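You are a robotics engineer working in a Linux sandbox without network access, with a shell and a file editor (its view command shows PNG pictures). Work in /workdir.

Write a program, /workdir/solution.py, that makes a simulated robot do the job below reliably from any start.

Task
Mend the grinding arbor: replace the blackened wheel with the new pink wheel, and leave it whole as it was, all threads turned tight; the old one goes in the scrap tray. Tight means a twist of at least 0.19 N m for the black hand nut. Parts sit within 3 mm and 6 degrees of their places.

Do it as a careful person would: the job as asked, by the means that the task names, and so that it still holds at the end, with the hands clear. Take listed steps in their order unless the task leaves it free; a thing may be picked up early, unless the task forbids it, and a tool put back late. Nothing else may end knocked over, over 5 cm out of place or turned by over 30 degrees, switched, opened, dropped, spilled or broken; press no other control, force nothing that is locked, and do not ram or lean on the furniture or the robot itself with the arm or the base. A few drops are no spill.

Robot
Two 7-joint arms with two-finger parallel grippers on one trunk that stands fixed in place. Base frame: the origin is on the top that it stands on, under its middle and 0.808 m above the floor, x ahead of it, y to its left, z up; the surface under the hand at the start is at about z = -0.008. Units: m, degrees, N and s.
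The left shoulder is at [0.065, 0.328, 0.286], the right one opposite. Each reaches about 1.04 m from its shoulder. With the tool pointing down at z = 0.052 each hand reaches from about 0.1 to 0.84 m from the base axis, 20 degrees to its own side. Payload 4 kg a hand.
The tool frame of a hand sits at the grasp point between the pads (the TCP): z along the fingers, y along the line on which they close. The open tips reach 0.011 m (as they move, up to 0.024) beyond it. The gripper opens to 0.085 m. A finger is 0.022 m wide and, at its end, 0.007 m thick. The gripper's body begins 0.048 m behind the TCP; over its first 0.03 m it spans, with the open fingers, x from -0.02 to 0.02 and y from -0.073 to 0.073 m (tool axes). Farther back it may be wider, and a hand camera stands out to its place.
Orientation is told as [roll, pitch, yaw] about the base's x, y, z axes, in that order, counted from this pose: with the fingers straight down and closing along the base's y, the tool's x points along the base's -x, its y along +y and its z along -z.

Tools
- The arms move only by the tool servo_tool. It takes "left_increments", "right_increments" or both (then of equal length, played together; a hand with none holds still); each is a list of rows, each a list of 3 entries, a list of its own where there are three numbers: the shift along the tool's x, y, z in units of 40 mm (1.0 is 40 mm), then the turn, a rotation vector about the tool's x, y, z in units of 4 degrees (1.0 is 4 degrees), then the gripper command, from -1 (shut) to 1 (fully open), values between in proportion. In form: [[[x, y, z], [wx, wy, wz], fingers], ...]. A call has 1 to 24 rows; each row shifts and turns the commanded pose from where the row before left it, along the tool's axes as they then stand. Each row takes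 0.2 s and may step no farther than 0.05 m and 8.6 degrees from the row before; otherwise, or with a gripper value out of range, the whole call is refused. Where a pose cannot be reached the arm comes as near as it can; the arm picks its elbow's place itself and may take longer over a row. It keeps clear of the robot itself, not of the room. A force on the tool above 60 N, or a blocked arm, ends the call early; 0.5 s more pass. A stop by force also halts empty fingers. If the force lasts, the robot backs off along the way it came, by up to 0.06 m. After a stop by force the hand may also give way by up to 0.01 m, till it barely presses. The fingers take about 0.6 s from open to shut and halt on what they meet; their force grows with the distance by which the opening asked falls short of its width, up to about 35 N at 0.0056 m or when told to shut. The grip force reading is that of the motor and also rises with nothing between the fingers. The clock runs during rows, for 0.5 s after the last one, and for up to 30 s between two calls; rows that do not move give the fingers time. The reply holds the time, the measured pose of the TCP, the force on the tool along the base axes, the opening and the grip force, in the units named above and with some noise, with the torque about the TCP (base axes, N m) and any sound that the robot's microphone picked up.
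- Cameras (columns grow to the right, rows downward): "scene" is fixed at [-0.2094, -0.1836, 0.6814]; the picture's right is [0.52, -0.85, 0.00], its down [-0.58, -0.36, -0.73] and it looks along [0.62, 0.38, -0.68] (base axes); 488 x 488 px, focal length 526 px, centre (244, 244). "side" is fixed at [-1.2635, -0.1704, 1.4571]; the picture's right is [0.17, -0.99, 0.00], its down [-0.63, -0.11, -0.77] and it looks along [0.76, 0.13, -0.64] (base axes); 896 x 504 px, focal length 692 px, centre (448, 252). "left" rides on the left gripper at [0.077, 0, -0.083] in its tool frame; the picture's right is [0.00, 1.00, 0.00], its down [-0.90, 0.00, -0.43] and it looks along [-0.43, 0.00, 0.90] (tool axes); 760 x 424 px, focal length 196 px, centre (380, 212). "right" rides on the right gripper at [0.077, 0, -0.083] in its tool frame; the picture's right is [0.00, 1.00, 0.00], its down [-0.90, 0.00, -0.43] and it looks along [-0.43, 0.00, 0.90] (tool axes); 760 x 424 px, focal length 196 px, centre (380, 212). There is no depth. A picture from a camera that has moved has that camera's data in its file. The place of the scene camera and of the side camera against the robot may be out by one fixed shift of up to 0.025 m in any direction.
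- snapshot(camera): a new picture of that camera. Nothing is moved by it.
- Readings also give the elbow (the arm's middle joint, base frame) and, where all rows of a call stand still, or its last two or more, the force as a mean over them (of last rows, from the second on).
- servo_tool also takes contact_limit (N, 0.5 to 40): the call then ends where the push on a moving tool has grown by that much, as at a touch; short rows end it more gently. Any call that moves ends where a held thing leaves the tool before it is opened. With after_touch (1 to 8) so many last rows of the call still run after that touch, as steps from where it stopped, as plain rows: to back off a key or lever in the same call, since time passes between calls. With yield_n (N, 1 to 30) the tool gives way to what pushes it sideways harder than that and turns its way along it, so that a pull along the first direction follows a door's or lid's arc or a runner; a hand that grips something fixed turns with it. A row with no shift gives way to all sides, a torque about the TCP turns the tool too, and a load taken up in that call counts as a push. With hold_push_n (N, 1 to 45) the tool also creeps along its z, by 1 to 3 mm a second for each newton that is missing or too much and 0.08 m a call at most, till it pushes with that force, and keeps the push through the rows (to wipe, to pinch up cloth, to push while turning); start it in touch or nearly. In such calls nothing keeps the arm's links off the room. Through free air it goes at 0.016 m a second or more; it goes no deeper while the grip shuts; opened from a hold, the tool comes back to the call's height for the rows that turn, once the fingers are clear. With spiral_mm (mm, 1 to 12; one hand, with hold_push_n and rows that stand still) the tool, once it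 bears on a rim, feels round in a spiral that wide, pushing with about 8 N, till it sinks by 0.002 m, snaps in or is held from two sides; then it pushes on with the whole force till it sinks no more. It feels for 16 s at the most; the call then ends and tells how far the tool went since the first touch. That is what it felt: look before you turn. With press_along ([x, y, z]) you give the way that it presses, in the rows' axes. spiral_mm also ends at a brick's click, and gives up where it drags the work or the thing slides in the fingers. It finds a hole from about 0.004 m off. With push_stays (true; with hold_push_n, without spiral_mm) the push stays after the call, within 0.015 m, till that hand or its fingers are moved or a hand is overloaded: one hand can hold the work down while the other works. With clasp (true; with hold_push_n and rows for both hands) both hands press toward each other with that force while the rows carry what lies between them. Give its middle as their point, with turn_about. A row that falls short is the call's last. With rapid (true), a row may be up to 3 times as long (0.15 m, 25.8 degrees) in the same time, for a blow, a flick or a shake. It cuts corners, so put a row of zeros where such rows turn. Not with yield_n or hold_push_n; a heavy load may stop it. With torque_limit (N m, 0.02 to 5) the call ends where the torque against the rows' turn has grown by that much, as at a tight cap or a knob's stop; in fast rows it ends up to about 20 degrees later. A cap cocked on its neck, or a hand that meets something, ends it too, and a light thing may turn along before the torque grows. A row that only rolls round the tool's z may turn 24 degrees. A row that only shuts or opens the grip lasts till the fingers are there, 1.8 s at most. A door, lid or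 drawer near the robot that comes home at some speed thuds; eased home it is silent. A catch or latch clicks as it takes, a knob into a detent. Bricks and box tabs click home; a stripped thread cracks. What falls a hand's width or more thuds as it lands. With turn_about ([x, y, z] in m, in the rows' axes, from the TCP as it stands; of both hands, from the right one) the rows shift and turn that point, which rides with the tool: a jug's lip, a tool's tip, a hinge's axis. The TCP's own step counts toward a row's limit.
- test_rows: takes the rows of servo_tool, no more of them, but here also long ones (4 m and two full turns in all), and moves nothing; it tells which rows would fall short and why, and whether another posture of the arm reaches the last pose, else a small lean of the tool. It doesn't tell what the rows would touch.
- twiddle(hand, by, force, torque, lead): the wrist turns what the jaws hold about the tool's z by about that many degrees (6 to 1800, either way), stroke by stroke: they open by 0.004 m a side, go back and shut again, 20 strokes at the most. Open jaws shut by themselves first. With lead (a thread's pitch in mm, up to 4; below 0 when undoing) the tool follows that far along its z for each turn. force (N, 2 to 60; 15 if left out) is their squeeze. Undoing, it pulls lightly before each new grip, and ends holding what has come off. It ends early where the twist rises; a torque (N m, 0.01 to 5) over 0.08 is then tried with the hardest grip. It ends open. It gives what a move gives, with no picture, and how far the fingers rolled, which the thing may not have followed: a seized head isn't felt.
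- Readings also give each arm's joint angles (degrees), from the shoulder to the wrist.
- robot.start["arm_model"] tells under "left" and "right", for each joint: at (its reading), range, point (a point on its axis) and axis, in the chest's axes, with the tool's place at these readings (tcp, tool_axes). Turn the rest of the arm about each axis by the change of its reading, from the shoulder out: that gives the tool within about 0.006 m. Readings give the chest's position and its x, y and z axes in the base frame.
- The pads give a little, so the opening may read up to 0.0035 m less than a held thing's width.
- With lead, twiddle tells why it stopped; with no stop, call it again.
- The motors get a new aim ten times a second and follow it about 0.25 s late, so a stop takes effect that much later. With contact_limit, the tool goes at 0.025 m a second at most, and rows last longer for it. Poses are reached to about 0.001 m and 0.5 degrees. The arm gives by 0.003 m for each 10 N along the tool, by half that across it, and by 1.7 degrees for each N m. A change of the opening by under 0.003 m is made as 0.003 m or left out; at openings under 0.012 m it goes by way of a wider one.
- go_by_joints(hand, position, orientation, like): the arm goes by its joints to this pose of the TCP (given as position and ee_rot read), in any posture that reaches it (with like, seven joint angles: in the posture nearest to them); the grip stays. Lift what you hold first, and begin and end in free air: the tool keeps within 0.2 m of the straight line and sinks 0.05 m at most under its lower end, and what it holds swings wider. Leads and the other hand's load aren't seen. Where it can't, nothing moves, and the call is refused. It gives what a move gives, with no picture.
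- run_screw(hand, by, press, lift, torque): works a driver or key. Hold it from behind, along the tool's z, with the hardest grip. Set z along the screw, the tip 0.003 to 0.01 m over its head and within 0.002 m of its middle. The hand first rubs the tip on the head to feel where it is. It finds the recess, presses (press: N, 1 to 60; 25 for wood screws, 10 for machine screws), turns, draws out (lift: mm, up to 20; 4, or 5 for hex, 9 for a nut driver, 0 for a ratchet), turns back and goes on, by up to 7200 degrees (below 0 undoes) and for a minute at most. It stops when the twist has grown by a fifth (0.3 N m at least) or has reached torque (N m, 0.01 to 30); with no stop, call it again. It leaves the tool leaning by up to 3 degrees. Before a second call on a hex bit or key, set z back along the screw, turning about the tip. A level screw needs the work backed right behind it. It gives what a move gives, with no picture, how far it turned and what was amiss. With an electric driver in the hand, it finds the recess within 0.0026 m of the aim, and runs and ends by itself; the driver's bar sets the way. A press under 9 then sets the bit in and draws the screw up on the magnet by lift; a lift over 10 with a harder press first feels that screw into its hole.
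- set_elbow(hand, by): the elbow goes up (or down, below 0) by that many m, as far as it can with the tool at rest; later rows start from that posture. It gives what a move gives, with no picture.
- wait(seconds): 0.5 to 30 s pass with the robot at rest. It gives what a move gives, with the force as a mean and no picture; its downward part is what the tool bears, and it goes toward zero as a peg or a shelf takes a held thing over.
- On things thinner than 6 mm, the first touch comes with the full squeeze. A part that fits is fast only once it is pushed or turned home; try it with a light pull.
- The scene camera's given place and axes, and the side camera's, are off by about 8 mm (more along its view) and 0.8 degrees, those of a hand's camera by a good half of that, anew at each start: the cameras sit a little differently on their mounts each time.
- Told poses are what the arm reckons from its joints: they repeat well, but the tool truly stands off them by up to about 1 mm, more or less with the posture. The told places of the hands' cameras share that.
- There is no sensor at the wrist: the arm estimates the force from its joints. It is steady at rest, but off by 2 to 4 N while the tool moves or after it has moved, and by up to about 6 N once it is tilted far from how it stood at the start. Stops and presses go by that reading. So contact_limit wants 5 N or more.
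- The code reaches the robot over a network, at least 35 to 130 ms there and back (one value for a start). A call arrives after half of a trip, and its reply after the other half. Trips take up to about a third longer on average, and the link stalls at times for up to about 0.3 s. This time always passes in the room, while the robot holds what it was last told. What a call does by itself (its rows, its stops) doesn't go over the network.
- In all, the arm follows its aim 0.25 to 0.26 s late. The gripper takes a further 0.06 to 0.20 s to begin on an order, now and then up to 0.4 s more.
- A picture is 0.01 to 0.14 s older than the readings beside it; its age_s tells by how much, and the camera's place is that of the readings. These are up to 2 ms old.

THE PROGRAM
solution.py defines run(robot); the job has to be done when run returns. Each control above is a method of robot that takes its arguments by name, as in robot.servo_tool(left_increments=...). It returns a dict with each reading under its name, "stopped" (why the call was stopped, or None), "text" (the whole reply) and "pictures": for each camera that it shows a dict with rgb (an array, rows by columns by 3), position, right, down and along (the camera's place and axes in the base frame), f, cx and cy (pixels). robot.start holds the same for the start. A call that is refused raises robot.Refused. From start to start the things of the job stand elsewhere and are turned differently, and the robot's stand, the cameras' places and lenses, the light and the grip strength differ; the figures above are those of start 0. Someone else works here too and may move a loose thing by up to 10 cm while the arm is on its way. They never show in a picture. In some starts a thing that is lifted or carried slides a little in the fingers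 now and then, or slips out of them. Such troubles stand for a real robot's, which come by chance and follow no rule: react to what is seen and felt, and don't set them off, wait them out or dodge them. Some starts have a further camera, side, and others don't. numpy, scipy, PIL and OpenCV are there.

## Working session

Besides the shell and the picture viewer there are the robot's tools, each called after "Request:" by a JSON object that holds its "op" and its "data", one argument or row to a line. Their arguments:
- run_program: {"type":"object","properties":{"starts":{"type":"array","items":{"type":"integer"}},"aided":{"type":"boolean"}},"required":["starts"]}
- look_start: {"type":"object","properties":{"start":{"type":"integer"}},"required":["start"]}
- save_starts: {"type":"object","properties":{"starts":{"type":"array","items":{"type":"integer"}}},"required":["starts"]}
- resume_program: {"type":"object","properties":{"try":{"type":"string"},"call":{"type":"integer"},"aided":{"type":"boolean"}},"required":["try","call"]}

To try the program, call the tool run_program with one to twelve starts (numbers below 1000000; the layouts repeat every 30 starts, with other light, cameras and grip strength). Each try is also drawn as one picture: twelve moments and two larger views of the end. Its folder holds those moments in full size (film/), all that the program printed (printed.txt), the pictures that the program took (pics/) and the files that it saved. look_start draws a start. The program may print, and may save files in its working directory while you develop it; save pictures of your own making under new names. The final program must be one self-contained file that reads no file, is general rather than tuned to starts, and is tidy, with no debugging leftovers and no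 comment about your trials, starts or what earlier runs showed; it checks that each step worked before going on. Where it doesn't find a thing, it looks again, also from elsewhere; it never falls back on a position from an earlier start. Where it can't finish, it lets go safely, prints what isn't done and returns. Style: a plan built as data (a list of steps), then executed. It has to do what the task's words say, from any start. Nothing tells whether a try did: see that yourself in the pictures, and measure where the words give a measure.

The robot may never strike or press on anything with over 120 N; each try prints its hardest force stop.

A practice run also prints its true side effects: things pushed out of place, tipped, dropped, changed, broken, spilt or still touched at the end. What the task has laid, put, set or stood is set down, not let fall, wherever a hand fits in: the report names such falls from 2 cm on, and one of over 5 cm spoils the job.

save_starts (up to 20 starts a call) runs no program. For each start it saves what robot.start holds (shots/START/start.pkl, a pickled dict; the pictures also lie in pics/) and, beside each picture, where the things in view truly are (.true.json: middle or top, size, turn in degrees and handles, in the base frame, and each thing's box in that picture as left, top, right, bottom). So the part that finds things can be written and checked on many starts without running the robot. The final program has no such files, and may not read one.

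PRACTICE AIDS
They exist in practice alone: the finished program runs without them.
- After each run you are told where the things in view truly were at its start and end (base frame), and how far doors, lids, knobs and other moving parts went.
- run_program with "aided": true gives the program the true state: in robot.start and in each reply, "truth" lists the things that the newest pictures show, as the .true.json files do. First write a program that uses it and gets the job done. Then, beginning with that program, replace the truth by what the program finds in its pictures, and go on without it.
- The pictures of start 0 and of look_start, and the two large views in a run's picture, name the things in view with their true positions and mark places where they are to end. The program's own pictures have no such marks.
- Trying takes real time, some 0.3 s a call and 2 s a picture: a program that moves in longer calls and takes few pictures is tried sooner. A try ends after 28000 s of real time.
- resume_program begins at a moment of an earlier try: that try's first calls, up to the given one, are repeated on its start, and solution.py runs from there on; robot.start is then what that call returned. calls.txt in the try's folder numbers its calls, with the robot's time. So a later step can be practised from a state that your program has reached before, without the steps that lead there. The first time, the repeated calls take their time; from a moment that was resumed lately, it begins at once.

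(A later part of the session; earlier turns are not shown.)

```bash
cd /workdir; cat src/30_arm.py
```

```text
# ---------------------------------------------------------------------------
# The arms
# ---------------------------------------------------------------------------

UPPER_ARM, FOREARM, HAND_LENGTH, LINK_RADIUS = 0.4208, 0.3143, 0.31, 0.055
FULL_OPENING = 0.085
CAMERA_OFFSET = 0.077
SHIFT_UNIT, TURN_UNIT, MAX_ROWS = 0.04, 4.0, 24
HEADINGS = range(0, 360, 15)
LEAST_LEAN, MOST_LEAN = -20, 65

# A pose of the tool: heading is the side on which its camera stands, and the
# fingers point down, leaning toward that side by lean.
Pose = namedtuple("Pose", "place heading lean")


def tool_axes(heading, lean):
    ahead, cos, sin = toward(heading), np.cos(np.radians(lean)), np.sin(np.radians(lean))
    return np.column_stack([ahead * cos + UP * sin, toward(heading - 90), ahead * sin - UP * cos])


def posed(target, anchor, heading, lean):
    """The pose that brings anchor, a point in the tool's frame, to target."""
    return Pose(target - tool_axes(heading, lean) @ anchor, heading, lean)


def raised(pose, by):
    return pose._replace(place=pose.place + by * UP)


def fingertip(opening):
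    """How far the fingertips reach beyond the TCP."""
    return np.sqrt(0.05715 ** 2 - (opening / 2 - 0.0049) ** 2) - 0.0325


def grasp_pose(ring, heading, lean):
    """The pose that takes a ring across its middle, as low down as the fingertips may go."""
    sin, cos = abs(np.sin(np.radians(lean))), np.cos(np.radians(lean))
    above = max(0.002 + 0.008 * cos + 0.011 * sin - half_height(ring), 0.0)
    anchor = UP * (fingertip(2 * ring.part.radius) - 0.008)
    return posed(ring.centre + above * UP, anchor, heading, lean)


def grasp_poses(ring, lean):
    """All the ways to take a ring; one that is tilted has to be taken by its level diameter."""
    across = [bearing(ring.axis) + side + turn for side in (0, 180) for turn in (-10, 0, 10)]
    return [grasp_pose(ring, heading, lean) for heading in (HEADINGS if is_level(ring) else across)]


def level_lean(load):
    """The lean at which a held ring lies level, or as nearly so as the hand may lean."""
    lean = np.degrees(np.arctan2(-load.axis[0], load.axis[2]))
    return float(np.clip((lean + 65) % 180 - 65, LEAST_LEAN, MOST_LEAN))


class Hand:
    """One arm with its gripper and its camera."""

    def __init__(self, robot, side):
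        self.robot, self.side = robot, side
        self.sign = 1 if side == "right" else -1
        self.shoulder = np.array([0.06, -0.33 * self.sign, 0.286])
        self.reply = robot.start
        self.opening = FULL_OPENING     # as last asked
        self.aim = None                 # the pose last asked, unless the arm was stopped since
        self.mount = np.zeros(6)        # the correction of the camera's place
        self.doubt = 0.01               # how far off a place measured by that camera may be
        self.load = None                # the held Ring, in the tool's frame
        self.load_mark = 0.0            # where that showed in the picture when it was grasped
        self.parked = False

    # -- readings

    def reading(self, name):
        return np.asarray(self.reply[f"{self.side}_{name}"], float)

    @property
    def axes(self):
        turn = Rotation.from_euler("xyz", self.reading("ee_rot"), degrees=True)
        return turn.as_matrix() @ np.diag([-1.0, 1.0, -1.0])

    @property
    def pose(self):
        """The present pose, with its heading wound as far as the wrist is."""
        axes = self.axes
        lean = np.degrees(np.arctan2(axes[2, 0], -axes[2, 2]))
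        pose = Pose(self.reading("position"), bearing(axes[:, 1]) + 90, lean)
        return self.wound(pose, self.sign * self.reading("joint angles")[6])

    @property
    def carried(self):
        """The held ring in the base frame."""
        part, centre, axis = self.load
        return Ring(part, self.reading("position") + self.axes @ centre, self.axes @ axis)

    @property
    def contorted(self):
        """Whether the wrist has flipped over, which leaves it too little room to turn."""
        joints = self.reading("joint angles")
        return abs(self.pose.lean) < 5 and (joints[5] < -5 or abs(joints[4]) > 105)

    # -- what the arm can do

    def wrist(self, pose):
        return pose.place - HAND_LENGTH * tool_axes(pose.heading, pose.lean)[:, 2]

    def outward(self, pose):
        """The heading at which the wrist's last joint is in the middle of its range."""
        return bearing(self.wrist(pose) - self.shoulder)

    def wound(self, pose, twist=0.0):
        """The same pose, its heading within half a turn of this twist of the wrist."""
        middle = self.outward(pose) + twist
        return pose._replace(heading=middle + wrap(pose.heading - middle))

    def elbow(self, wrist, swing=0):
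        """The elbow's place when it has swung aside from the top by this angle."""
        span = np.linalg.norm(wrist - self.shoulder)
        out = (wrist - self.shoulder) / span
        top = unit(UP - out[2] * out)
        aside = toward(swing)[:2] @ [top, toward(bearing(out) + 90)]
        along = min((span ** 2 + UPPER_ARM ** 2 - FOREARM ** 2) / (2 * span), UPPER_ARM)
        return self.shoulder + along * out + np.sqrt(UPPER_ARM ** 2 - along ** 2) * aside

    def lifted(self, pose, z):
        """A pose brought up to this height, and drawn in as far as the arm's length requires."""
        high = raised(pose, max(z - pose.place[2], 0.0))
        span = max(np.linalg.norm(self.wrist(pose) - self.shoulder), 0.7)
        out = self.wrist(high) - self.shoulder
        excess = max(apart(out, (0, 0)) - np.sqrt(span ** 2 - out[2] ** 2), 0.0)
        return high._replace(place=high.place - excess * toward(bearing(out)))

    def strain(self, pose):
        """How near the arm comes to its limits: 0 is at ease, over 1 is out of reach."""
        wrist = self.wrist(pose)
        span = np.linalg.norm(wrist - self.shoulder)
        straight = unit(wrist - self.elbow(wrist)) @ unit(pose.place - wrist)
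        return max(abs(span - 0.495) / 0.228, 0.2 / apart(wrist, self.shoulder),
                   np.degrees(np.arccos(np.clip(straight, -1, 1))) / 112,
                   abs(pose.heading - self.outward(pose)) / 168)

    def body(self, pose, opening, load):
        """Spheres (x, y, z, radius) that cover the hand and its load."""
        half, tip = opening / 2, fingertip(opening)
        pad = [(x, half + 0.004, tip - up, 0.008) for x in (-0.005, 0.005) for up in (0.007, 0.019, 0.031)]
        paired = np.array(pad + [(0, half + 0.018, tip - 0.05, 0.018), (0, 0.045, -0.075, 0.03),
                                 (0.055, 0.025, -0.155, 0.028)])
        spheres = [paired, paired * [1, -1, 1, 1], [(0, 0, -z, 0.047) for z in (0.11, 0.16, 0.21, 0.26, 0.31)],
                   [(0.083, 0, -0.097, 0.03), (-0.035, 0, -0.095, 0.03)]]
        if load is not None:
            thick = load.part.height / 2
            across = np.cross(load.axis, [0.0, 1.0, 0.0])
            for x, y, _ in map(toward, range(0, 360, 45)):
                rim = load.centre + (x * across + y * np.array([0, 1, 0])) * (load.part.radius - thick)
                spheres.append([(*rim, thick)])
        spheres = np.concatenate(spheres)
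        spheres[:, :3] = pose.place + spheres[:, :3] @ tool_axes(pose.heading, pose.lean).T
        return spheres

    def links(self, pose):
        """Points along the arm, wherever its elbow may swing."""
        wrist = self.wrist(pose)
        elbows = np.array([self.elbow(wrist, swing) for swing in (-60, 0, 60)])
        return np.concatenate([np.linspace(wrist, elbows, 4),
                               np.linspace(elbows, self.shoulder, 5)[1:3]]).reshape(-1, 3)

    def sweep(self, start, end, arc=0.0, step=0.035):
        """Poses from start to end, straight (arc 0) or round the shoulder (arc 1)."""
        radii = [apart(pose.place, self.shoulder) for pose in (start, end)]
        angles = [bearing(pose.place - self.shoulder) for pose in (start, end)]
        length = max(np.linalg.norm(end.place - start.place), arc * np.linalg.norm(
            [radii[1] - radii[0], max(radii) * np.radians(angles[1] - angles[0]), end.place[2] - start.place[2]]))
        turn = np.hypot(end.heading - start.heading, end.lean - start.lean)
        count = max(1, int(np.ceil(max(length / step, turn / 7.8))))
        poses = []
        for share in np.arange(1, count + 1) / count:
            mix = np.array([1 - share, share])
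            straight = mix @ [start.place, end.place]
            curved = at_height(self.shoulder + (mix @ radii) * toward(mix @ angles), straight[2])
            poses.append(Pose(straight + arc * (curved - straight),
                              mix @ [start.heading, end.heading], mix @ [start.lean, end.lean]))
        return poses

    def can_follow(self, poses):
        every = int(np.ceil(len(poses) / MAX_ROWS))
        rows = self.rows(poses[::-every][::-1])
        return not self.robot.test_rows(**{f"{self.side}_increments": rows}).get(
            f"{self.side} hand would fall short")

    # -- moving

    def row(self, shift=np.zeros(3), turn=np.zeros(3)):
        return [(shift / SHIFT_UNIT).tolist(), (turn / TURN_UNIT).tolist(),
                float(2 * self.opening / FULL_OPENING - 1)]

    def rows(self, poses):
        """Rows through these poses.  They make up for only a part of the present
        error, since the joints stick a little and would else overshoot."""
        place, axes, rows = self.reading("position"), self.axes, []
        if self.aim is not None and np.linalg.norm(self.aim.place - place) < 0.003:
            lag = Rotation.from_matrix(tool_axes(self.aim.heading, self.aim.lean) @ axes.T).as_rotvec()
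            place = place + 0.6 * (self.aim.place - place)
            axes = Rotation.from_rotvec(0.6 * lag).as_matrix() @ axes
        for pose in poses:
            after = tool_axes(pose.heading, pose.lean)
            turn = Rotation.from_matrix(axes.T @ after).as_rotvec(degrees=True)
            rows.append(self.row(axes.T @ (pose.place - place), turn))
            place, axes = pose.place, after
        return rows

    def play(self, rows, aim, **options):
        """Play rows that lead to aim; tells whether they ran to their end without a stop."""
        self.aim = None
        for first in range(0, len(rows), MAX_ROWS):
            self.reply = self.robot.servo_tool(
                **{f"{self.side}_increments": rows[first:first + MAX_ROWS]}, **options)
            self.feel_load()
            if self.reply["stopped"]:
                return False
        if aim is not None and abs(wrap(aim.heading - self.pose.heading)) < 1 and "hold_push_n" not in options:
            self.aim = aim
        return True

    def feel_load(self):
        if self.load is None:
            return
        part = self.load.part
        if "left the tool" in str(self.reply["stopped"]) or self.reading("gripper_width") < 1.4 * part.radius:
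            raise Slip(self.carried)

    def follow(self, poses):
        """Move through free air."""
        if not self.play(self.rows(poses), poses[-1]) or np.linalg.norm(self.pose.place - poses[-1].place) > 0.02:
            raise Setback(f"the {self.side} hand did not get where it was sent")

    def move(self, pose, step=0.035):
        self.follow(self.sweep(self.pose, self.wound(pose), step=step))

    def probe(self, pose, force, step=0.004):
        """Move gently toward a pose; tells whether something stopped the hand."""
        rows = self.rows(self.sweep(self.pose, self.wound(pose), step=step))
        return not self.play(rows, pose, contact_limit=force)

    def roll(self, heading, **options):
        """Turn an upright hand on the spot; tells whether it got there without a stop."""
        turn = self.pose.heading - heading
        count = int(abs(turn) // 22) + 1
        aim = self.aim and self.aim._replace(heading=self.aim.heading - turn)
        return self.play([self.row(turn=UP * turn / count)] * count, aim, **options)

    def set_jaws(self, opening):
        self.opening = min(opening, FULL_OPENING)
        if opening > 0:
            self.load = None
        self.play([self.row()], self.aim)

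    def shut_on(self, part):
        """Shut the fingers; tells whether they hold this part, and nothing with it."""
        self.set_jaws(0.0)
        return -0.0035 < self.reading("gripper_width") - 2 * part.radius < 0.002

    def take_up(self, ring, pose):
        """Note that the ring, which the fingers centre between them, was grasped at pose."""
        axes = tool_axes(pose.heading, pose.lean)
        centre, axis = axes.T @ (ring.centre - pose.place), axes.T @ ring.axis
        self.load = Ring(ring.part, centre * [1, 0, 1], unit(axis * [1, 0, 1]))
        self.load_mark = self.sight_load()

    def sight_load(self):
        """How far toward the fingertips the load seems to be from its place."""
        view, ring, along = self.look(), self.carried, self.axes[:, 2]
        return max(np.arange(-0.005, 0.012, 0.00025),
                   key=lambda slide: support(view, [ring._replace(centre=ring.centre + slide * along)]))

    def load_has_slid(self):
        return abs(self.sight_load() - self.load_mark) > 0.0015

    def rest(self):
        self.reply = self.robot.wait(seconds=0.5)
        self.feel_load()

    def tidy_elbow(self):
        """Turning the wrist swings the elbow out; bring it back on top."""
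        if self.reading("elbow")[2] < self.elbow(self.wrist(self.pose))[2] - 0.02:
            self.reply = self.robot.set_elbow(hand=self.side, by=0.3)
            self.feel_load()

    def rise(self, z):
        self.play(self.rows(self.sweep(self.pose, self.lifted(self.pose, z))), None)

    def unfold(self, pose):
        """Go to an upright pose high over the bench, in the arm's plain posture."""
        self.aim, out = None, self.outward(pose)
        like = [self.sign * out, 5, 0, 90, 0, 85, self.sign * wrap(pose.heading - out)]
        self.reply = self.robot.go_by_joints(
            hand=self.side, position=pose.place.tolist(),
            orientation=[0.0, 0.0, float(wrap(pose.heading - 180))], like=[float(a) for a in like])

    def look(self):
        self.rest()
        return View(self.robot.snapshot(camera=self.side)["pictures"][self.side], self.mount)
```

```bash
cd /workdir; cat src/50_job.py
```

```text
# ---------------------------------------------------------------------------
# The job
# ---------------------------------------------------------------------------

TIGHT = 0.25                # N m, with a margin over the twist that is asked for
STROKE = 240                # of the wrist on the nut
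ATTEMPTS = 10               # for each step
LOOKOUT_HEIGHT = 0.42
# Where the left hand looks over the bench from, as (x, y, heading); the right one mirrors it.
LOOKOUTS = [(0.36, 0.20, -90), (0.38, 0.33, 90), (0.52, 0.18, 0), (0.30, 0.18, -150)]

# A way to hold things: with which hand, leaning by how much.
Stance = namedtuple("Stance", "hand lean")


def lookout(hand, number):
    x, y, heading = LOOKOUTS[number]
    return Pose(np.array([x, -hand.sign * y, LOOKOUT_HEIGHT]), -hand.sign * heading, 0)


class Job:
    def __init__(self, robot):
        self.robot = robot
        self.bench = Bench()
        self.hands = [Hand(robot, "right"), Hand(robot, "left")]
        self.hand = None            # the one that works on the arbor
        self.overviews = []         # hand pictures that show where the table is bare
        self.dead_ends = []         # (stance, place) to which no way was found in this step
        self.misses = []            # places where a grasp has failed in this step

    @property
    def upright(self):
        return Stance(self.hand, 0)

    # -- getting about

    def stances(self):
        """All ways to hold things, with how much of a detour each is."""
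        return {Stance(hand, lean): abs(lean) / 40 + (lean < 0) / 4 + (hand is not self.hand)
                for hand in self.hands for lean in (0, 15, -15, 30, 45, 55, MOST_LEAN)}

    def effort(self, stance, ring):
        """How awkward it is to take or leave a ring at its place."""
        failures = sum(failed == stance and apart(place, ring.centre) < 0.05 for failed, place in self.dead_ends)
        return 2 * failures + min(self.bench.effort(stance.hand, pose, 0.06, 2 * ring.part.radius + 0.012, ring.part)
                                  for pose in grasp_poses(ring, stance.lean))

    def stance_for(self, wanted, *rings):
        """A stance for the first of these rings that is within reach: the wanted one, if it will do."""
        for ring in rings:
            if self.effort(wanted, ring) < 2:
                return wanted
            efforts = {stance: self.effort(stance, ring) + detour for stance, detour in self.stances().items()}
            if np.isfinite(min(efforts.values())):
                return min(efforts, key=efforts.get)
        raise NoWay(f"no hand reaches the place of the {rings[0].part.name}")

    def go(self, hand, poses, lift=0.0, opening=None, ignore=None):
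        """Bring the hand to lift above the easiest of these poses, and return that pose."""
        for other in self.hands:
            if other is not hand and not other.parked:
                self.park(other)
        hand.parked = False
        pose = self.travel(hand, poses, lift, opening, ignore)
        if pose is None or hand.contorted:
            hand.rise(LOOKOUT_HEIGHT)
            hand.unfold(lookout(hand, 0))
            pose = self.travel(hand, poses, lift, opening, ignore)
        if pose is None:
            self.dead_ends.append((Stance(hand, round(poses[0].lean)), np.mean([p.place for p in poses], axis=0)))
            raise NoWay(f"the {hand.side} hand finds no way to its place")
        return pose

    def travel(self, hand, poses, lift=0.0, opening=None, ignore=None):
        """Like go, but only in the arm's present posture; returns None where no way is clear."""
        poses, heading = [hand.wound(pose) for pose in poses], hand.pose.heading
        efforts = [self.bench.effort(hand, pose, lift, opening, ignore) + abs(pose.heading - heading) / 600
                   for pose in poses]
        for pose in [poses[k] for k in np.argsort(efforts)[:8] if np.isfinite(efforts[k])]:
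            for path in islice(self.bench.routes(hand, raised(pose, lift)), 0, 8, 3):
                if hand.can_follow(path + [pose]):
                    hand.follow(path)
                    hand.tidy_elbow()
                    return pose
        return None

    def park(self, hand):
        """Swing an idle hand out to its side, though not toward the wall behind the leaflet."""
        for swing in (70, 35, 0):
            heading = -hand.sign * swing
            place = at_height(hand.shoulder + 0.33 * toward(heading), LOOKOUT_HEIGHT)
            if self.bench.leaflet is not None and in_frame(self.bench.leaflet, place)[1] < LEAFLET_DEPTH:
                break
        if self.travel(hand, [Pose(place, heading + turn, 0) for turn in (0, 45, -45)]) is None:
            hand.rise(LOOKOUT_HEIGHT)
            hand.unfold(Pose(place, heading, 0))
        hand.parked = True

    def look_down(self, stance, place, height):
        """A picture of a place from above, with the TCP about height over it.

        A leaning hand looks between its fingers, unless it holds something there.
        """
        hand, lean = stance.hand, np.radians(stance.lean)
        offset = CAMERA_OFFSET - np.clip(0.135 * np.tan(lean), 0.0, CAMERA_OFFSET) * (hand.load is None)
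        depth = max((height + offset * np.sin(lean)) / np.cos(lean), height)
        self.go(hand, [posed(place, [offset, 0, depth + more], heading, stance.lean)
                       for more in (0, 0.04, 0.1) for heading in HEADINGS])
        return hand.look()

    # -- finding things

    def overview(self, number):
        """Pictures of the whole bench, with the hands at one of their lookouts."""
        for hand in self.hands:
            hand.rise(LOOKOUT_HEIGHT)
        for hand in sorted(self.hands, key=lambda hand: -hand.sign * hand.pose.place[1]):
            hand.unfold(lookout(hand, number))
            hand.parked = False
        views = [hand.look() for hand in self.hands]
        for camera in sorted(set(self.robot.start["pictures"]) - {"left", "right"}):
            views.append(View(self.robot.snapshot(camera=camera)["pictures"][camera]))
        return views

    def chart(self, views):
        """Note where these pictures show the things; returns the names of those not seen."""
        bench, missing = self.bench, []

        def best(part, build, z):
            found = sightings(views, part, build, bench.table + z, (0.52, 0.05), 0.6)
            return found[0][1] if found and max(found[0][0]) > 0.62 else None

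        if self.hand is None:
            place = best(GREEN, lambda p: stacked([PLATE] + bench.stack, at_height(p, bench.table)), 0.08)
            if place is None:
                return ["arbor"]
            bench.foot = at_height(place, bench.table)
        for part in (PINK, BLUE):
            place = best(part, lambda p, part=part: [Ring(part, p)], part.height / 2)
            if place is None:
                missing.append(part.name)
            else:
                bench.loose[part] = Ring(part, place)
        share, tray = max((find_tray(view, bench.table) for view in views), key=lambda found: found[0])
        if share > 0.3:
            bench.tray = tray
        bench.leaflet = find_leaflet(views[-8:], bench.foot, bench.table) or bench.leaflet
        return missing + [name for name in ("tray", "leaflet") if getattr(bench, name) is None]

    def look_all_round(self, place):
        """Pictures of a place from several sides and heights."""
        hand, views = self.hand, []
        out = bearing(place - hand.shoulder)
        for twist, offset, depth in [(-120, 0, 0.13), (-120, 1, 0.05), (-60, 0, 0.05), (0, 1, 0.05),
                                     (60, 0, 0.05), (120, 1, 0.05), (120, 0, 0.13)]:
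            poses = [posed(place, [offset * CAMERA_OFFSET, 0, depth], out + twist + more, 0) for more in (-10, 10)]
            if any(np.isfinite(self.bench.effort(hand, pose)) for pose in poses):
                with suppress(NoWay):
                    self.go(hand, poses)
                    views.append(hand.look())
        if len(views) < 3:
            raise Setback(f"the {hand.side} hand cannot look at the arbor from all round")
        return views

    def feel_height(self, place):
        """Touch a surface with the shut fingers, and return its height."""
        hand, tip = self.hand, fingertip(0.0)
        pose = self.go(hand, [posed(place + 0.025 * UP, UP * tip, heading, 0) for heading in HEADINGS])
        hand.set_jaws(0.0)
        hand.move(raised(pose, -0.005))
        touched = hand.probe(raised(pose, -0.05), 6, step=0.0019)
        hand.rest()
        height = hand.pose.place[2] - tip
        hand.move(pose)
        hand.set_jaws(FULL_OPENING)
        if not touched:
            raise Setback("the fingers felt nothing where the nut should be")
        return height

    def candidates(self, views, part, near, reach, least=0.35):
        """Rings that might be this loose part, the likeliest first."""
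        def possible(view, place):
            on_gripper = is_hand_view(view) and not past_gripper(view.project(place))
            return (self.bench.in_sight(view.eye, place, part) and (not on_gripper or apart(place, near) < 0.05)
                    and all(match(view, [other], 0.012)[0] < 0.55 for other in self.bench.others_at(place, part))
                    and sum(apart(place, miss) < 0.03 for miss in self.misses) < 3)

        found = sightings(views, part, lambda place: [Ring(part, place)], self.bench.table + part.height / 2,
                          near, reach, possible, 0.5 if part is FLANGE else least)
        return [Ring(part, place) for _, place in found]

    def leads(self, part, wanted):
        """Places where a loose part may lie, found by looking ever more widely."""
        last = self.bench.loose[part]
        yield last
        for reach, angle in [(0.0, 0), (0.13, 0), (0.13, 120), (0.13, 240)]:
            with suppress(NoWay):
                view = self.look_at(last._replace(centre=last.centre + reach * toward(angle)), wanted, 0.22)
                yield from self.candidates([view], part, last.centre, 0.35)[:2]
        for number in range(len(LOOKOUTS)):
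            yield from self.candidates(self.overview(number), part, (0.6, 0.0), 0.55)[:3]

    def look_at(self, ring, wanted, height):
        """A picture from over a ring; notes the other parts that it shows to have been shifted."""
        stance = self.stance_for(wanted, ring, ring._replace(centre=ring.centre + 0.16 * UP))
        view = self.look_down(stance, ring.centre, height)
        view.shades[red_mask(view) > 0] = (0.8, 0.0, 0.0)       # the tray would outshine a part beside it
        for part, noted in self.bench.loose.items():
            seen = part not in (ring.part, FLANGE) and self.candidates([view], part, noted.centre, 0.15, 0.82)
            if seen and apart(seen[0].centre, noted.centre) > 0.015:
                self.bench.loose[part] = seen[0]
        return view

    def recognise(self, view, guess):
        """The ring of a loose part as a picture from close by shows it, or None."""
        candidates = self.candidates([view], guess.part, guess.centre, 0.15)[:3]
        for flat in sorted(candidates, key=lambda ring: apart(ring.centre, guess.centre) > 0.01):
            quality = measure([view], [flat], (0.005, 0.005, 0.005))[1]
            on_table = (apart(flat.centre, self.bench.foot) > PLATE.radius + 0.005
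                        and not self.bench.others_at(flat.centre, flat.part))
            if on_table and quality > (0.4 if guess.part is FLANGE else 0.7):
                return flat._replace(centre=flat.centre + measure([view], [flat])[0] * [1, 1, 0])
            ring = fit_any_pose(view, flat)
            if ring is not None:
                return ring
        return None

    def examine(self, guess, wanted):
        """Measure a part from right above; returns its ring, or None if it isn't about there."""
        for _ in range(3):
            ring = self.recognise(self.look_at(guess, wanted, 0.05), guess)
            if ring is None or apart(ring.centre, guess.centre) < 0.02:
                return ring
            guess = ring
        return None

    def locate(self, part, wanted):
        """Find a loose part, wherever it has got to."""
        tried = []
        for guess in self.leads(part, wanted):
            if sum(apart(guess.centre, place) < 0.02 for place in tried) < 2:
                tried.append(guess.centre)
                with suppress(NoWay):
                    ring = self.examine(guess, wanted)
                    if ring is not None:
                        self.bench.loose[part] = ring
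                        return ring
        self.bench.expect_on_spindle(part)
        raise Setback(f"the {part.name} is nowhere to be seen on the table")

    def inspect_tray(self, stance):
        """Look from above where the tray now stands; tells whether a wheel lies in it."""
        bench, depth = self.bench, 0.19
        for _ in range(5):
            view = self.look_down(stance, bench.tray.place, depth)
            share, tray = find_tray(view, bench.table)
            if share < 0.25:
                depth = 0.3
                continue
            moved, bench.tray = apart(tray.place, bench.tray.place), tray
            if moved < 0.015:
                return tray_cover(view, tray) > 0.35
        raise Setback("the scrap tray is not to be seen")

    def look_at_spindle(self):
        self.go(self.hand, [self.spindle_pose(NUT, 0.045, twist) for twist in (0, -60, 60)])
        return self.hand.look()

    def rise_on_spindle(self, part):
        """Look how far over its seat the topmost part on the spindle stands."""
        view, foot = self.look_at_spindle(), self.bench.foot
        return (nut_rise(view, foot) or 0.0) if part is NUT else ring_rise(view, part, foot)[0]

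    # -- taking and leaving

    def take(self, part, stance):
        """Get a part into the hand, level, wherever it is now."""
        for _ in range(5):
            holder = next((hand for hand in self.hands if hand.load is not None), None)
            if holder is None:
                holder = self.lift_off(part) if part in self.bench.stack else self.pick_up(part, stance)
            if holder is stance.hand and abs(level_lean(holder.load) - stance.lean) < 2:
                return
            self.lay_aside(holder, stance)
        raise Setback(f"the {part.name} cannot be taken the right way")

    def pick_up(self, part, wanted, suits=lambda pose: True):
        """Take a loose part, in the wanted stance if it lies within reach of that."""
        for _ in range(3):
            ring = self.locate(part, wanted)
            hand, lean = self.stance_for(wanted, ring)
            opening = min(2 * (part.radius + hand.doubt) + 0.012, FULL_OPENING)
            lift = 2 * half_height(ring) + 0.012
            hand.set_jaws(opening)
            pose = self.go(hand, list(filter(suits, grasp_poses(ring, lean))), lift, opening - 0.006, part)
            if match(hand.look(), [ring], hand.doubt)[0] > 0.3:
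< truncated lines 298-346 >
...     if part is NUT:
            rise, grasp = self.unscrew(rise)
        bench.stack.remove(part)
        hand.take_up(*stacked([part], bench.foot + rise * UP), grasp)
        self.draw_up()
        return hand

    def held_at(self, level):
        """The pose that holds the load on the spindle's axis, its underside level over the table."""
        part, centre, _ = self.hand.load
        return posed(self.bench.foot + UP * (level + part.height / 2), centre, self.hand.pose.heading, 0)

    def held_level(self):
        ring = self.hand.carried
        return ring.centre[2] - ring.part.height / 2 - self.bench.table

    def draw_up(self):
        """Draw the load off the spindle, turning it a little where it sticks."""
        hand, part = self.hand, self.hand.load.part
        for turn in (15, -30, 30, -30, 30):
            if not hand.probe(self.held_at(SPINDLE_TOP + 0.022), 14):
                return
            hand.roll(hand.pose.heading + turn)
        hand.probe(self.held_at(part.seat), 10)
        self.leave_on_spindle()
        raise Setback(f"the {part.name} sticks on the spindle")

    def leave_on_spindle(self):
        hand, part = self.hand, self.hand.load.part
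        clear = self.held_at(SPINDLE_TOP + 0.025)
        hand.set_jaws(2 * part.radius + 0.012)
        self.bench.stack.append(part)
        hand.move(clear, step=0.015)

    def free_spot(self, part, stances):
        """A ring on bare table near the arbor, with room round it, that suits all these stances."""
        bench = self.bench
        spots = level_grid(bench.foot, 0.3, 0.02, bench.table).reshape(-1, 3)
        patches = spots[:, None] + level_grid((0, 0), 0.03, 0.015, 0.0).reshape(-1, 3)
        bare = np.mean(np.any([bare_table(view, patches) for view in self.overviews], axis=0), axis=1) > 0.95
        room, away = bench.distance(spots, part), apart(spots, bench.foot)
        cost = (away + 4 * np.maximum(0.08 - room, 0) + 0.3 * ~bare
                + 2 * np.maximum(abs(apart(spots, self.hand.shoulder) - 0.48) - 0.12, 0))
        for k in np.argsort(cost):
            ring = Ring(part, spots[k] + UP * part.height / 2)
            if (room[k] > part.radius + 0.02 and (bare[k] or away[k] < 0.2)
                    and all(self.effort(stance, ring) < 1.2 for stance in stances)):
                return ring
        raise Setback(f"there is no room on the table for the {part.name}")

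    def lay_aside(self, hand, next_stance):
        stance = Stance(hand, level_lean(hand.load))
        self.set_down(stance, self.free_spot(hand.load.part, [stance, next_stance]))

    def set_down(self, stance, ring):
        """Lower the load till it rests where ring is, and let go of it."""
        (hand, lean), part, opening = stance, ring.part, 2 * ring.part.radius + 0.01
        tilted = ring._replace(axis=tool_axes(0, lean) @ hand.load.axis)
        rest = ring.centre + UP * (half_height(tilted) - half_height(ring))
        pose = self.go(hand, [posed(rest, hand.load.centre, heading, lean) for heading in HEADINGS], 0.045, opening)
        hand.move(raised(pose, 0.038))
        if not hand.probe(raised(pose, -0.012), 6, step=0.0025) or hand.pose.place[2] > pose.place[2] + 0.012:
            self.bench.bumps.append(hand.carried.centre - UP * half_height(tilted))
            hand.move(raised(pose, 0.06), step=0.01)
            raise Setback(f"the {part.name} found no proper rest")
        self.bench.loose[part] = ring._replace(centre=at_height(hand.carried.centre, ring.centre[2]))
        hand.set_jaws(opening)
        hand.move(raised(hand.pose, 0.045), step=0.015)

    def turn_over(self, part):
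        """Lay a part down with its other face up: tip it on edge, then tip it on the same way."""
        hand, tipping = self.hand, Stance(self.hand, MOST_LEAN)
        self.take(part, Stance(hand, LEAST_LEAN))
        self.set_down(tipping, self.free_spot(part, [tipping, self.upright]))
        way = hand.pose.heading
        holder = self.pick_up(part, self.upright, lambda pose: abs(wrap(pose.heading - way)) < 90)
        self.lay_aside(holder, self.upright)

    # -- the nut

    def regrip_nut(self, rise, twist):
        """Turn the open fingers back and shut them on the nut; returns its rise."""
        hand, pose = self.hand, self.spindle_pose(NUT, rise, twist)
        hand.set_jaws(2 * NUT.radius + 0.012)
        hand.roll(pose.heading)
        hand.tidy_elbow()
        hand.move(pose)
        seen = nut_rise(hand.look(), self.bench.foot)
        if not hand.shut_on(NUT):
            raise Setback("the fingers missed the nut")
        return rise if seen is None else seen

    def nut_is_free(self):
        """Pull lightly at the held nut; tells whether it came up."""
        start = self.hand.pose
        self.hand.probe(raised(start, 0.009), 8, step=0.001)
        return self.hand.pose.place[2] > start.place[2] + 0.0035

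    def catch_thread(self):
        """Lower the held nut and turn it with a light push; tells whether it has caught."""
        self.hand.probe(self.held_at(NUT.seat), 6, step=0.001)
        self.hand.roll(self.hand.pose.heading - 300, hold_push_n=5)
        return not self.nut_is_free()

    def unscrew(self, rise):
        """Turn the gripped nut till it comes free; returns its rise and the pose at the last grip."""
        hand = self.hand
        for _ in range(20):
            grasp = hand.pose
            hand.roll(grasp.heading + STROKE)
            risen = min(rise + THREAD_PITCH * STROKE / 360, THREAD_LENGTH)
            if risen > THREAD_LENGTH - COLLAR - 0.001 and self.nut_is_free():
                return rise, grasp
            rise = self.regrip_nut(risen, -STROKE / 2)
        raise Setback("the nut does not come off")

    def nut_twist(self):
        """The twist that the nut bears, read against that with the fingers open."""
        hand = self.hand
        hand.roll(hand.pose.heading - 6)
        hand.rest()
        loaded = hand.reading("wrist_torque")[2]
        hand.set_jaws(2 * NUT.radius + 0.012)
        hand.rest()
        return abs(loaded - hand.reading("wrist_torque")[2])

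    # -- putting on

    def present(self, part, twist):
        """Hold a part centred just over the spindle's tip; tells whether it still sits as grasped."""
        hand = self.hand
        self.take(part, self.upright)
        heading = self.spindle_pose(part, 0.0, twist).heading
        self.go(hand, [self.held_at(SPINDLE_TOP + 0.03)._replace(heading=heading)])
        hand.move(self.held_at(SPINDLE_TOP + 0.02), step=0.004)
        if hand.load_has_slid():
            return False
        for gap in (0.012, 0.005):
            hand.move(self.held_at(SPINDLE_TOP + gap), step=0.004)
        return True

    def slide_down(self, part):
        """Lower the load along the spindle; tells whether it reached its seat."""
        hand = self.hand
        if hand.probe(self.held_at(SPINDLE_TOP - 0.009), 8, step=0.002):
            return False
        for turn in (15, -30, 30, -30):
            hand.probe(self.held_at(part.seat - 0.006), 10, step=0.0025)
            if self.held_level() < part.seat + 0.002:
                return True
            hand.roll(hand.pose.heading + turn, hold_push_n=8)
        return False

    # -- the steps

    def survey(self, _):
        """Find the things on the bench and choose the hand for the arbor."""
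        bench, views = self.bench, []
        for number in range(len(LOOKOUTS)):
            views += self.overview(number)
            missing = self.chart(views)
            if not missing:
                break
        if set(missing) - {BLUE.name, "leaflet"}:
            raise Setback("not found: " + ", ".join(missing))
        self.overviews = [view for view in views if is_hand_view(view)]

        def awkwardness(hand):
            nut = stacked([NUT], bench.foot + 0.03 * UP)[0]
            others = [bench.loose[PINK], self.scrap_place()]
            return (3 * self.effort(Stance(hand, 0), nut)
                    + sum(min(self.effort(Stance(hand, 0), ring), 1.5) for ring in others))

        self.hand = min(self.hands, key=awkwardness)

    def gauge(self, _):
        """Measure, by sight and touch, where the spindle stands and how the hand's camera sits."""
        bench, hand, parts = self.bench, self.hand, [GREEN, FLANGE, NUT]
        height = NUT.seat + NUT.height
        views = self.look_all_round(bench.foot + height * UP)
        _, shift, quality = calibrate(views, stacked(parts, bench.foot))
        if quality > 0.3:
            bench.table = self.feel_height(bench.foot + shift + height * UP) - height
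            bench.foot = at_height(bench.foot + shift, bench.table)
            hand.mount, shift, quality = calibrate(views, stacked(parts, bench.foot))
        if quality < 0.4:
            raise Setback(f"the arbor is not clear enough in the {hand.side} camera")
        bench.foot, hand.doubt = bench.foot + shift, 0.003
        self.overviews += [views[0], views[-1]]
        self.chart(self.overviews)

    def take_off(self, part):
        self.take(part, self.upright)
        self.lay_aside(self.hand, self.upright)

    def scrap_place(self):
        return Ring(WORN, self.bench.tray.place + UP * (TRAY_FLOOR + WORN.height / 2))

    def scrap(self, part):
        stance = self.stance_for(self.upright, self.scrap_place())
        if part in self.bench.loose and self.inspect_tray(stance):
            return
        self.take(part, stance)
        self.inspect_tray(stance)
        self.set_down(stance, self.scrap_place())
        if not self.inspect_tray(stance):
            raise Setback(f"the {part.name} is not in the tray")

    def put_on(self, part):
        if not (self.present(part, 0) and self.slide_down(part)):
            self.draw_up()
            self.lay_aside(self.hand, self.upright)
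            raise Setback(f"the {part.name} has shifted in the fingers and needs a new grasp")
        self.leave_on_spindle()
        if (self.rise_on_spindle(part) or 0.0) > 0.003:
            raise Setback(f"the {part.name} is not down on its seat")

    def start_nut(self, part):
        """Screw the nut on by most of a turn, with its collar down."""
        hand = self.hand
        if not (self.present(part, 150) and self.catch_thread()):
            self.draw_up()
            self.lay_aside(hand, self.upright)
            raise Setback("the nut did not take the thread and needs a new grasp")
        hand.set_jaws(2 * part.radius + 0.012)
        self.bench.stack.append(part)
        # With the collar up, the nut's rim stands that much lower.
        rise = nut_rise(hand.look(), self.bench.foot)
        if rise is not None and rise < THREAD_LENGTH - COLLAR + 0.0018:
            self.turn_over(part)
            raise Setback("the nut was upside down and has been turned over")

    def tighten(self, part):
        """Screw the nut down, till it is seen on its seat and has twice borne the twist."""
        hand, rise, proofs = self.hand, THREAD_LENGTH - 0.002, 0
        if np.linalg.norm(hand.pose.place - self.spindle_pose(part, rise, 0).place) > 0.01:
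            rise = self.rise_on_spindle(part) or 0.0
            self.reach_round(part, rise, STROKE / 2)
        for _ in range(24):
            rise = self.regrip_nut(rise, STROKE / 2)
            start = hand.pose.heading
            hand.roll(start - (40 if proofs else STROKE), torque_limit=0.5)
            rise = max(rise - THREAD_PITCH * (start - hand.pose.heading) / 360, 0.0)
            proofs += rise < 0.003 and self.nut_twist() > TIGHT
            if proofs == 2:
                return
        raise Setback("the nut does not come tight")

    def stand_clear(self, _):
        hand = self.hand
        hand.move(raised(hand.pose, 0.05), step=0.01)
        self.park(hand)

    # -- carrying out the plan

    def recover(self, setback):
        """Get the hands free after a setback, and note where a dropped part fell."""
        bench, dropped = self.bench, setback.ring if isinstance(setback, Slip) else None
        if dropped:
            bench.expect_loose(dropped.part, dropped.centre)
        for hand in self.hands:
            if not hand.parked:
                if dropped or hand.load is None:
                    hand.set_jaws(FULL_OPENING)
                hand.probe(raised(hand.pose, 0.04), 15)
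        if dropped and apart(dropped.centre, bench.foot) < 0.2:
            _, evidence = ring_rise(self.look_at_spindle(), dropped.part, bench.foot)
            if evidence > 0.4 or apart(dropped.centre, bench.foot) < dropped.part.bore:
                bench.expect_on_spindle(dropped.part)

    def carry_out(self, step):
        """Do one step, starting it afresh after a setback; tells whether it got done."""
        self.dead_ends, self.misses, self.bench.bumps = [], [], []
        for _ in range(ATTEMPTS):
            try:
                step.action(self, step.part)
                return True
            except (Setback, self.robot.Refused) as setback:
                print(f"While trying to {step.words}: {setback}.")
                with suppress(Setback, self.robot.Refused):
                    self.recover(setback)
        return False

    def give_up(self):
        """Set down whatever is held and get the hands out of the way."""
        for hand in self.hands:
            with suppress(Setback, self.robot.Refused):
                if hand.load is not None:
                    self.lay_aside(hand, Stance(hand, level_lean(hand.load)))
            with suppress(Setback, self.robot.Refused):
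                if hand.load is not None:
                    hand.probe(raised(hand.pose, self.bench.table - hand.pose.place[2]), 6)
                hand.set_jaws(FULL_OPENING)
                hand.rise(LOOKOUT_HEIGHT)


Step = namedtuple("Step", "action part words")

PLAN = [
    Step(Job.survey, None, "find the things on the bench"),
    Step(Job.gauge, None, "measure the arbor"),
    Step(Job.take_off, NUT, "unscrew the hand nut"),
    Step(Job.take_off, FLANGE, "take off the flange"),
    Step(Job.take_off, GREEN, "take off the green wheel"),
    Step(Job.take_off, SPACER, "take off the spacer"),
    Step(Job.scrap, WORN, "put the blackened wheel in the scrap tray"),
    Step(Job.put_on, PINK, "put on the pink wheel"),
    Step(Job.put_on, SPACER, "put the spacer back"),
    Step(Job.put_on, GREEN, "put the green wheel back"),
    Step(Job.put_on, FLANGE, "put the flange back"),
    Step(Job.start_nut, NUT, "start the hand nut on its thread"),
    Step(Job.tighten, NUT, "turn the hand nut tight"),
    Step(Job.stand_clear, None, "take the hands away"),
]


def run(robot):
    job = Job(robot)
    for number, step in enumerate(PLAN):
        if not job.carry_out(step):
            job.give_up()
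            print("Not done: " + "; ".join(step.words for step in PLAN[number:]) + ".")
            return
    print("The arbor is mended and the blackened wheel is in the scrap tray.")
```

```bash
cd /workdir; cat src/20_fit.py | sed -n 1,170p
```

```text
# ---------------------------------------------------------------------------
# Measuring rings: fit their outlines to the edges in the pictures
# ---------------------------------------------------------------------------

def outline(view, rings):
    """Visible points on the rings' edges, and the way outward at each in the picture."""
    points, normals = [], []
    for number, (part, centre, axis) in enumerate(rings):
        across = unit(np.cross(axis, view.axes[:, 1]))
        turn = np.linspace(0, 2 * np.pi, 64, endpoint=False)[:, None]
        out = across * np.cos(turn) + np.cross(axis, across) * np.sin(turn)
        face = axis * part.height / 2 * np.sign((view.eye - centre) @ axis)
        near = out @ (view.eye - centre) > part.radius
        edges = [centre + out * part.radius + np.where(near[:, None], -face, face)]
        if part.label is not None:
            edges.append(centre + face + out * LABEL_RADIUS)
        elif part is FLANGE and len(rings) == 1:
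            edges.append(centre + face + out * part.bore)
        for edge in edges:
            along = unit(view.project(edge + 1e-4 * np.cross(axis, out)) - view.project(edge))
            visible = view.shows(edge, 5)
            for upper in rings[number + 1:]:
                wider = upper._replace(part=upper.part._replace(radius=upper.part.radius + 0.0015))
                visible &= cast(wider, view.eye, edge - view.eye) == MISS
            points.append(edge[visible])
            normals.append(np.column_stack([along[:, 1], -along[:, 0]])[visible])
    return np.concatenate(points), np.concatenate(normals)


def find_edges(view, points, normals, search):
    """The strongest edge within search pixels of each point: its pixel and a weight."""
    steps = np.arange(-search - 0.5, search + 0.51, 0.25)
    start = view.project(points)
    line = start[:, None] + steps[None, :, None] * normals[:, None]
    half = 0.75 * normals[:, None]
    slope = np.linalg.norm(read_pixels(view.shades, line + half)
                           - read_pixels(view.shades, line - half), axis=-1)
    slope = ndimage.gaussian_filter1d(slope, 1.0, axis=1, mode="nearest")
    before, here, after = slope[:, :-2], slope[:, 1:-1], slope[:, 2:]
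    merit = here * (here >= before) * (here > after) * np.exp(-0.5 * (steps[1:-1] / search) ** 2)
    best = (np.arange(len(points)), merit.argmax(axis=1))
    bend = np.minimum(before[best] - 2 * here[best] + after[best], -1e-9)
    offset = steps[1:-1][best[1]] + np.clip(0.125 * (before[best] - after[best]) / bend, -0.25, 0.25)
    weight = np.clip((here[best] - 0.03) / 0.09, 0, 1) * (merit[best] > 0)
    return start + offset[:, None] * normals, weight


def fit_outline(views, rings, moved, spread, search=3.0):
    """Fit unknowns that move the rings, or the cameras, to the edges in the views.

    moved(unknowns) returns the rotation and the shift to apply to the rings;
    spread is how large each unknown is expected to be.  Returns the unknowns and
    the share of the outline that then lies on an edge.
    """
    unknowns = np.zeros(len(spread))
    for reach in (search, search, 2.0, 1.5):
        turn, shift = moved(unknowns)
        placed = [Ring(r.part, turn @ r.centre + shift, turn @ r.axis) for r in rings]
        edges = []
        for view in views:
            points, normals = outline(view, placed)
            edges.append((view, (points - shift) @ turn, normals,
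                          *find_edges(view, points, normals, reach)))
        weights = np.concatenate([entry[4] for entry in edges])

        def misses(values):
            turn, shift = moved(values)
            return np.concatenate([
                np.sum((view.project(points @ turn.T + shift) - pixels) * normals, axis=1)
                for view, points, normals, pixels, _ in edges])

        def cost(values):
            miss = misses(values)
            eased = np.sign(miss) * np.sqrt(np.log1p((miss / 0.6) ** 2))
            return np.concatenate([eased * weights, values / spread])

        unknowns = least_squares(cost, unknowns, x_scale=spread, max_nfev=12).x
    on_edge = (np.abs(misses(unknowns)) < 0.7) & (weights > 0.1)
    return unknowns, on_edge.sum() / max(len(on_edge), 1)


def measure(views, rings, spread=(0.005, 0.005, 0.001), search=3.0):
    """By how much the rings stand off their supposed place, and the fit's quality."""
    return fit_outline(views, rings, lambda shift: (np.eye(3), shift), np.array(spread), search)


def support(view, rings):
    """The share of the rings' outline that lies on edges of the picture."""
    points, normals = outline(view, rings)
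    pixels, weights = find_edges(view, points, normals, 2.0)
    return np.sum(weights * np.exp(-np.sum((pixels - view.project(points)) ** 2, axis=1))) / max(len(points), 1)


def fit_any_pose(view, flat):
    """The ring that shows where flat would, be it propped up or on edge; None if no pose fits well."""
    table = flat.centre[2] - flat.part.height / 2

    def guess(axis, ground):
        ring = flat._replace(axis=axis)
        ring = ring._replace(centre=view.ground(view.project(flat.centre), ground + half_height(ring)))
        return ring._replace(centre=ring.centre + match(view, [ring], 0.015)[1])

    def fit(ring, sway):
        def moved(values):
            turn = Rotation.from_rotvec(values[3:]).as_matrix()
            return turn, ring.centre + values[:3] - turn @ ring.centre

        values, quality = fit_outline([view], [ring], moved, np.array([0.002, 0.002, 0.0005] + [sway] * 3))
        fitted = Ring(ring.part, ring.centre + values[:3], moved(values)[0] @ ring.axis)
        return quality + 2 * match(view, [fitted], 0.001)[0] + 0.25 * is_level(fitted), fitted

    tilted = sorted((guess(toward(tilt)[:2] @ [UP, toward(side)], table)
                     for tilt, side in product((20, 42, 66, 90), range(0, 360, 20))),
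                    key=lambda ring: -2 * match(view, [ring], 0.001)[0] - support(view, [ring]))
    fits = [fit(guess(UP, table + z), 0.001) for z in (0.0, PLATE.height)]
    merit, ring = max(fits + [fit(ring, 0.08) for ring in tilted[:5]], key=lambda found: found[0])
    return ring if merit > 2.2 else None


def ring_rise(view, part, foot):
    """How far over its seat a part stands on the spindle, and the share of its top that is seen there."""
    rises = np.arange(0, SPINDLE_TOP - part.seat + 0.002, 0.001)
    seen = np.array([support(view, [top_face(*stacked([part], foot + rise * UP))]) for rise in rises])
    return rises[np.argmax(seen + 0.08 * (rises == 0))], seen.max()


def nut_rise(view, foot):
    """How far the nut stands over its seat, by its far rim; None if that is not seen."""
    rises = np.arange(-COLLAR, THREAD_LENGTH + 0.008, 0.00025)
    out = np.array([toward(bearing(foot - view.eye) + angle) for angle in range(-50, 51, 5)])
    top = foot + UP * (NUT.seat + NUT.height + rises[:, None, None])
    inside, outside = (view.sample(view.rgb.max(axis=-1), top + out * (NUT.radius + off))
                       for off in (-0.0012, 0.0008))
    step = np.median(outside - inside, axis=1)
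    return rises[step.argmax()] if step.max() > 0.15 else None


def calibrate(views, rings):
    """Find a hand camera's true mount from views of the same rings from all round.

    The rings' height must be right.  Returns the mount, the rings' level shift
    and the fit's quality.
    """
    spread = np.array([0.004] * 3 + [0.008] * 3 + [0.02] * 2)
    top = rings[-1].centre
    pixels = [view.project(top + match(view, rings, 0.015)[1]) for view in views]

    def moved(values):
        for view in views:
            view.remount(values[:6])
        return np.eye(3), np.append(values[6:], 0.0)

    def rough_cost(values):
        place = top + moved(values)[1]
        return np.concatenate([view.project(place) - seen for view, seen in zip(views, pixels)]
                              + [values / spread])

    rough = least_squares(rough_cost, np.zeros(8), x_scale=spread, loss="soft_l1").x
    fine, quality = fit_outline(views, rings, lambda values: moved(rough + values), spread, 2.5)
    return (rough + fine)[:6], moved(rough + fine)[1], quality


# ---------------------------------------------------------------------------
# Finding the tray, the leaflet and bare table
# ---------------------------------------------------------------------------

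# The leaflet leans back from its foot line.  Its dark figures, by which it is
# recognised, are given as (across, up, width, height, darkness).
LEAFLET_WIDTH, LEAFLET_LENGTH, LEAFLET_DEPTH, LEAFLET_SLOPE = 0.42, 0.305, 0.193, 60.0
LEAFLET_FIGURES = [
```

```bash
cd /workdir; cat dev/t_slide.py; cat dev/runs.py; cat build.sh; ls runs/026_start126; ls runs/026_start126/pics | head -400 | tr '\n' ' '
```

```text
from runs import *
D=[]
for run in sorted(os.listdir('/workdir/runs')):
  if not run.startswith(tuple(sys.argv[1:])): continue
  for m in metas(run):
    if m.get('load') and 'sight_load' in m['where']:
        part=PARTS[m['load'][0]]; t=true(m,part)
        R=m['axes']; ring=Ring(part,m['pose'][0]+R@m['load'][1],R@m['load'][2]); v=view(m)
        d=R.T@(np.array(t[0])-ring.centre)*1000 if t else np.full(3,np.nan)
        zs=np.arange(-0.005,0.012,0.00025)
        a=zs[np.argmax([support(v,[ring._replace(centre=ring.centre+z*R[:,2])]) for z in zs])]*1000
        b=zs[np.argmax([support(v,[top_face(ring._replace(centre=ring.centre+z*R[:,2]))]) for z in zs])]*1000
        if 'take_up' in m['where']: ref=(d,a,b)
        else:
            D.append((a-ref[1],b-ref[2]))
            if max(abs(a-ref[1]),abs(b-ref[2]))>0.6 or np.nanmax(np.append(abs(d-ref[0]),0))>1.5: print(run,part.name,'true',d-ref[0],'tilt',t and t[1],f'outline {a-ref[1]:.2f} face {b-ref[2]:.2f}')
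print(len(D))
import sys,pickle,json,glob,os; sys.path.insert(0,'/workdir/dev')
from sol import *
from PIL import Image
np.set_printoptions(suppress=True,linewidth=200,precision=1)
PARTS={p.name:p for p in (NUT,FLANGE,GREEN,SPACER,WORN,PINK,BLUE)}
def metas(run):
    out=[]
    with open(f'/workdir/runs/{run}/meta.pkl','rb') as f:
        while True:
            try: m=pickle.load(f); m['run']=run; out.append(m)
            except EOFError: break
    files=sorted((f for f in glob.glob(f'/workdir/runs/{run}/pics/*.png') if not os.path.basename(f).startswith('000_')),key=lambda f:int(os.path.basename(f).split('_')[0]))
    for m,f in zip(out,files): m['file']=f
    if len(files)!=len(out): print('mismatch',run,len(files),len(out))
    return [m for m in out if 'file' in m]
def picture(m):
    p=json.load(open(m['file'][:-4]+'.json')); p['rgb']=np.array(Image.open(m['file']).convert('RGB')); return p
def view(m):
    return View(picture(m),m['mount'] if m.get('mount') is not None else np.zeros(6))
def true(m,part):
    return next((t for n,t in m['truth'].items() if part.name in n),None)
def crop(m,v,c,half=(75,65),z=2,rings=None,text=''):
    p=v.project(c); M=np.array([[z,0,z*(half[0]-p[0])],[0,z,z*(half[1]-p[1])]])
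    im=cv2.warpAffine(picture(m)['rgb'],M,(int(2*half[0]*z),int(2*half[1]*z)),flags=cv2.INTER_CUBIC)
    if rings:
        for q in v.project(outline(v,rings)[0][::2]): cv2.circle(im,tuple(np.round(M@np.append(q,1)).astype(int)),1,(255,0,0),-1)
    cv2.putText(im,text,(2,14),0,0.5,(255,255,0),2); cv2.putText(im,text,(2,14),0,0.5,(0,0,0),1)
    return im
def sheet(tiles,name,n=6):
    tiles=tiles+[np.zeros_like(tiles[0])]*(-len(tiles)%n)
    cv2.imwrite(f'/workdir/pics/{name}.png',np.vstack([np.hstack(tiles[i:i+n]) for i in range(0,len(tiles),n)])[...,::-1])
def job_of(m):
    class R: start={}
    job=Job(R()); b=job.bench; b.foot=m['foot']; b.table=m['table']; b.stack=[PARTS[n] for n in m['stack']]
    b.loose={PARTS[n]:Ring(PARTS[n],c,a) for n,(c,a) in m['loose'].items()}; b.tray=Placement(*m['tray']); b.leaflet=m['leaflet'] and Placement(*m['leaflet'])
    return job
#!/bin/bash
# build.sh [dev] : concatenate the sources into solution.py
cd /workdir; cat src/[0-9]*.py > solution.py; cp solution.py dev/sol.py
if [ "$1" = dev ]; then cat dev/debug.py >> solution.py; fi
if [ -n "$2" ]; then cat $2 >> solution.py; fi
python -m py_compile solution.py && wc -l solution.py
calls.txt
film
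film.png
pics
printed.txt
solution.py
000_left.json 000_left.png 000_right.json 000_right.png 000_scene.json 000_scene.png 000_side.json 000_side.png 008_right.json 008_right.png 010_left.json 010_left.png 011_scene.json 011_scene.png 012_side.json 012_side.png 020_right.json 020_right.png 024_right.json 024_right.png 029_right.json 029_right.png 034_right.json 034_right.png 040_right.json 040_right.png 046_right.json 046_right.png 050_right.json 050_right.png 065_right.json 065_right.png 085_right.json 085_right.png 095_right.json 095_right.png 106_right.json 106_right.png 117_right.json 117_right.png 128_right.json 128_right.png 138_right.json 138_right.png 149_right.json 149_right.png 159_right.json 159_right.png 169_right.json 169_right.png 175_right.json 175_right.png 188_right.json 188_right.png 198_right.json 198_right.png 210_right.json 210_right.png 220_right.json 220_right.png 232_right.json 232_right.png 241_right.json 241_right.png 253_right.json 253_right.png 263_right.json 263_right.png 268_right.json 268_right.png 279_right.json 279_right.png 283_right.json 283_right.png 288_right.json 288_right.png 295_right.json 295_right.png 301_right.json 301_right.png 313_right.json 313_right.png 317_right.json 317_right.png 322_right.json 322_right.png 328_right.json 328_right.png 335_right.json 335_right.png 348_right.json 348_right.png 354_right.json 354_right.png 358_right.json 358_right.png 362_right.json 362_right.png 366_right.json 366_right.png 371_right.json 371_right.png 377_right.json 377_right.png 384_right.json 384_right.png 397_right.json 397_right.png 402_right.json 402_right.png 409_right.json 409_right.png 415_right.json 415_right.png 429_right.json 429_right.png 434_right.json 434_right.png 440_right.json 440_right.png 446_right.json 446_right.png 460_right.json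 460_right.png 465_right.json 465_right.png 471_right.json 471_right.png 477_right.json 477_right.png 491_right.json 491_right.png 496_right.json 496_right.png 502_right.json 502_right.png 508_right.json 508_right.png 522_right.json 522_right.png 527_right.json 527_right.png 533_right.json 533_right.png 539_right.json 539_right.png 553_right.json 553_right.png 558_right.json 558_right.png 564_right.json 564_right.png 570_right.json 570_right.png 584_right.json 584_right.png 589_right.json 589_right.png 595_right.json 595_right.png 601_right.json 601_right.png 615_right.json 615_right.png 620_right.json 620_right.png 626_right.json 626_right.png 632_right.json 632_right.png 643_right.json 643_right.png 
```

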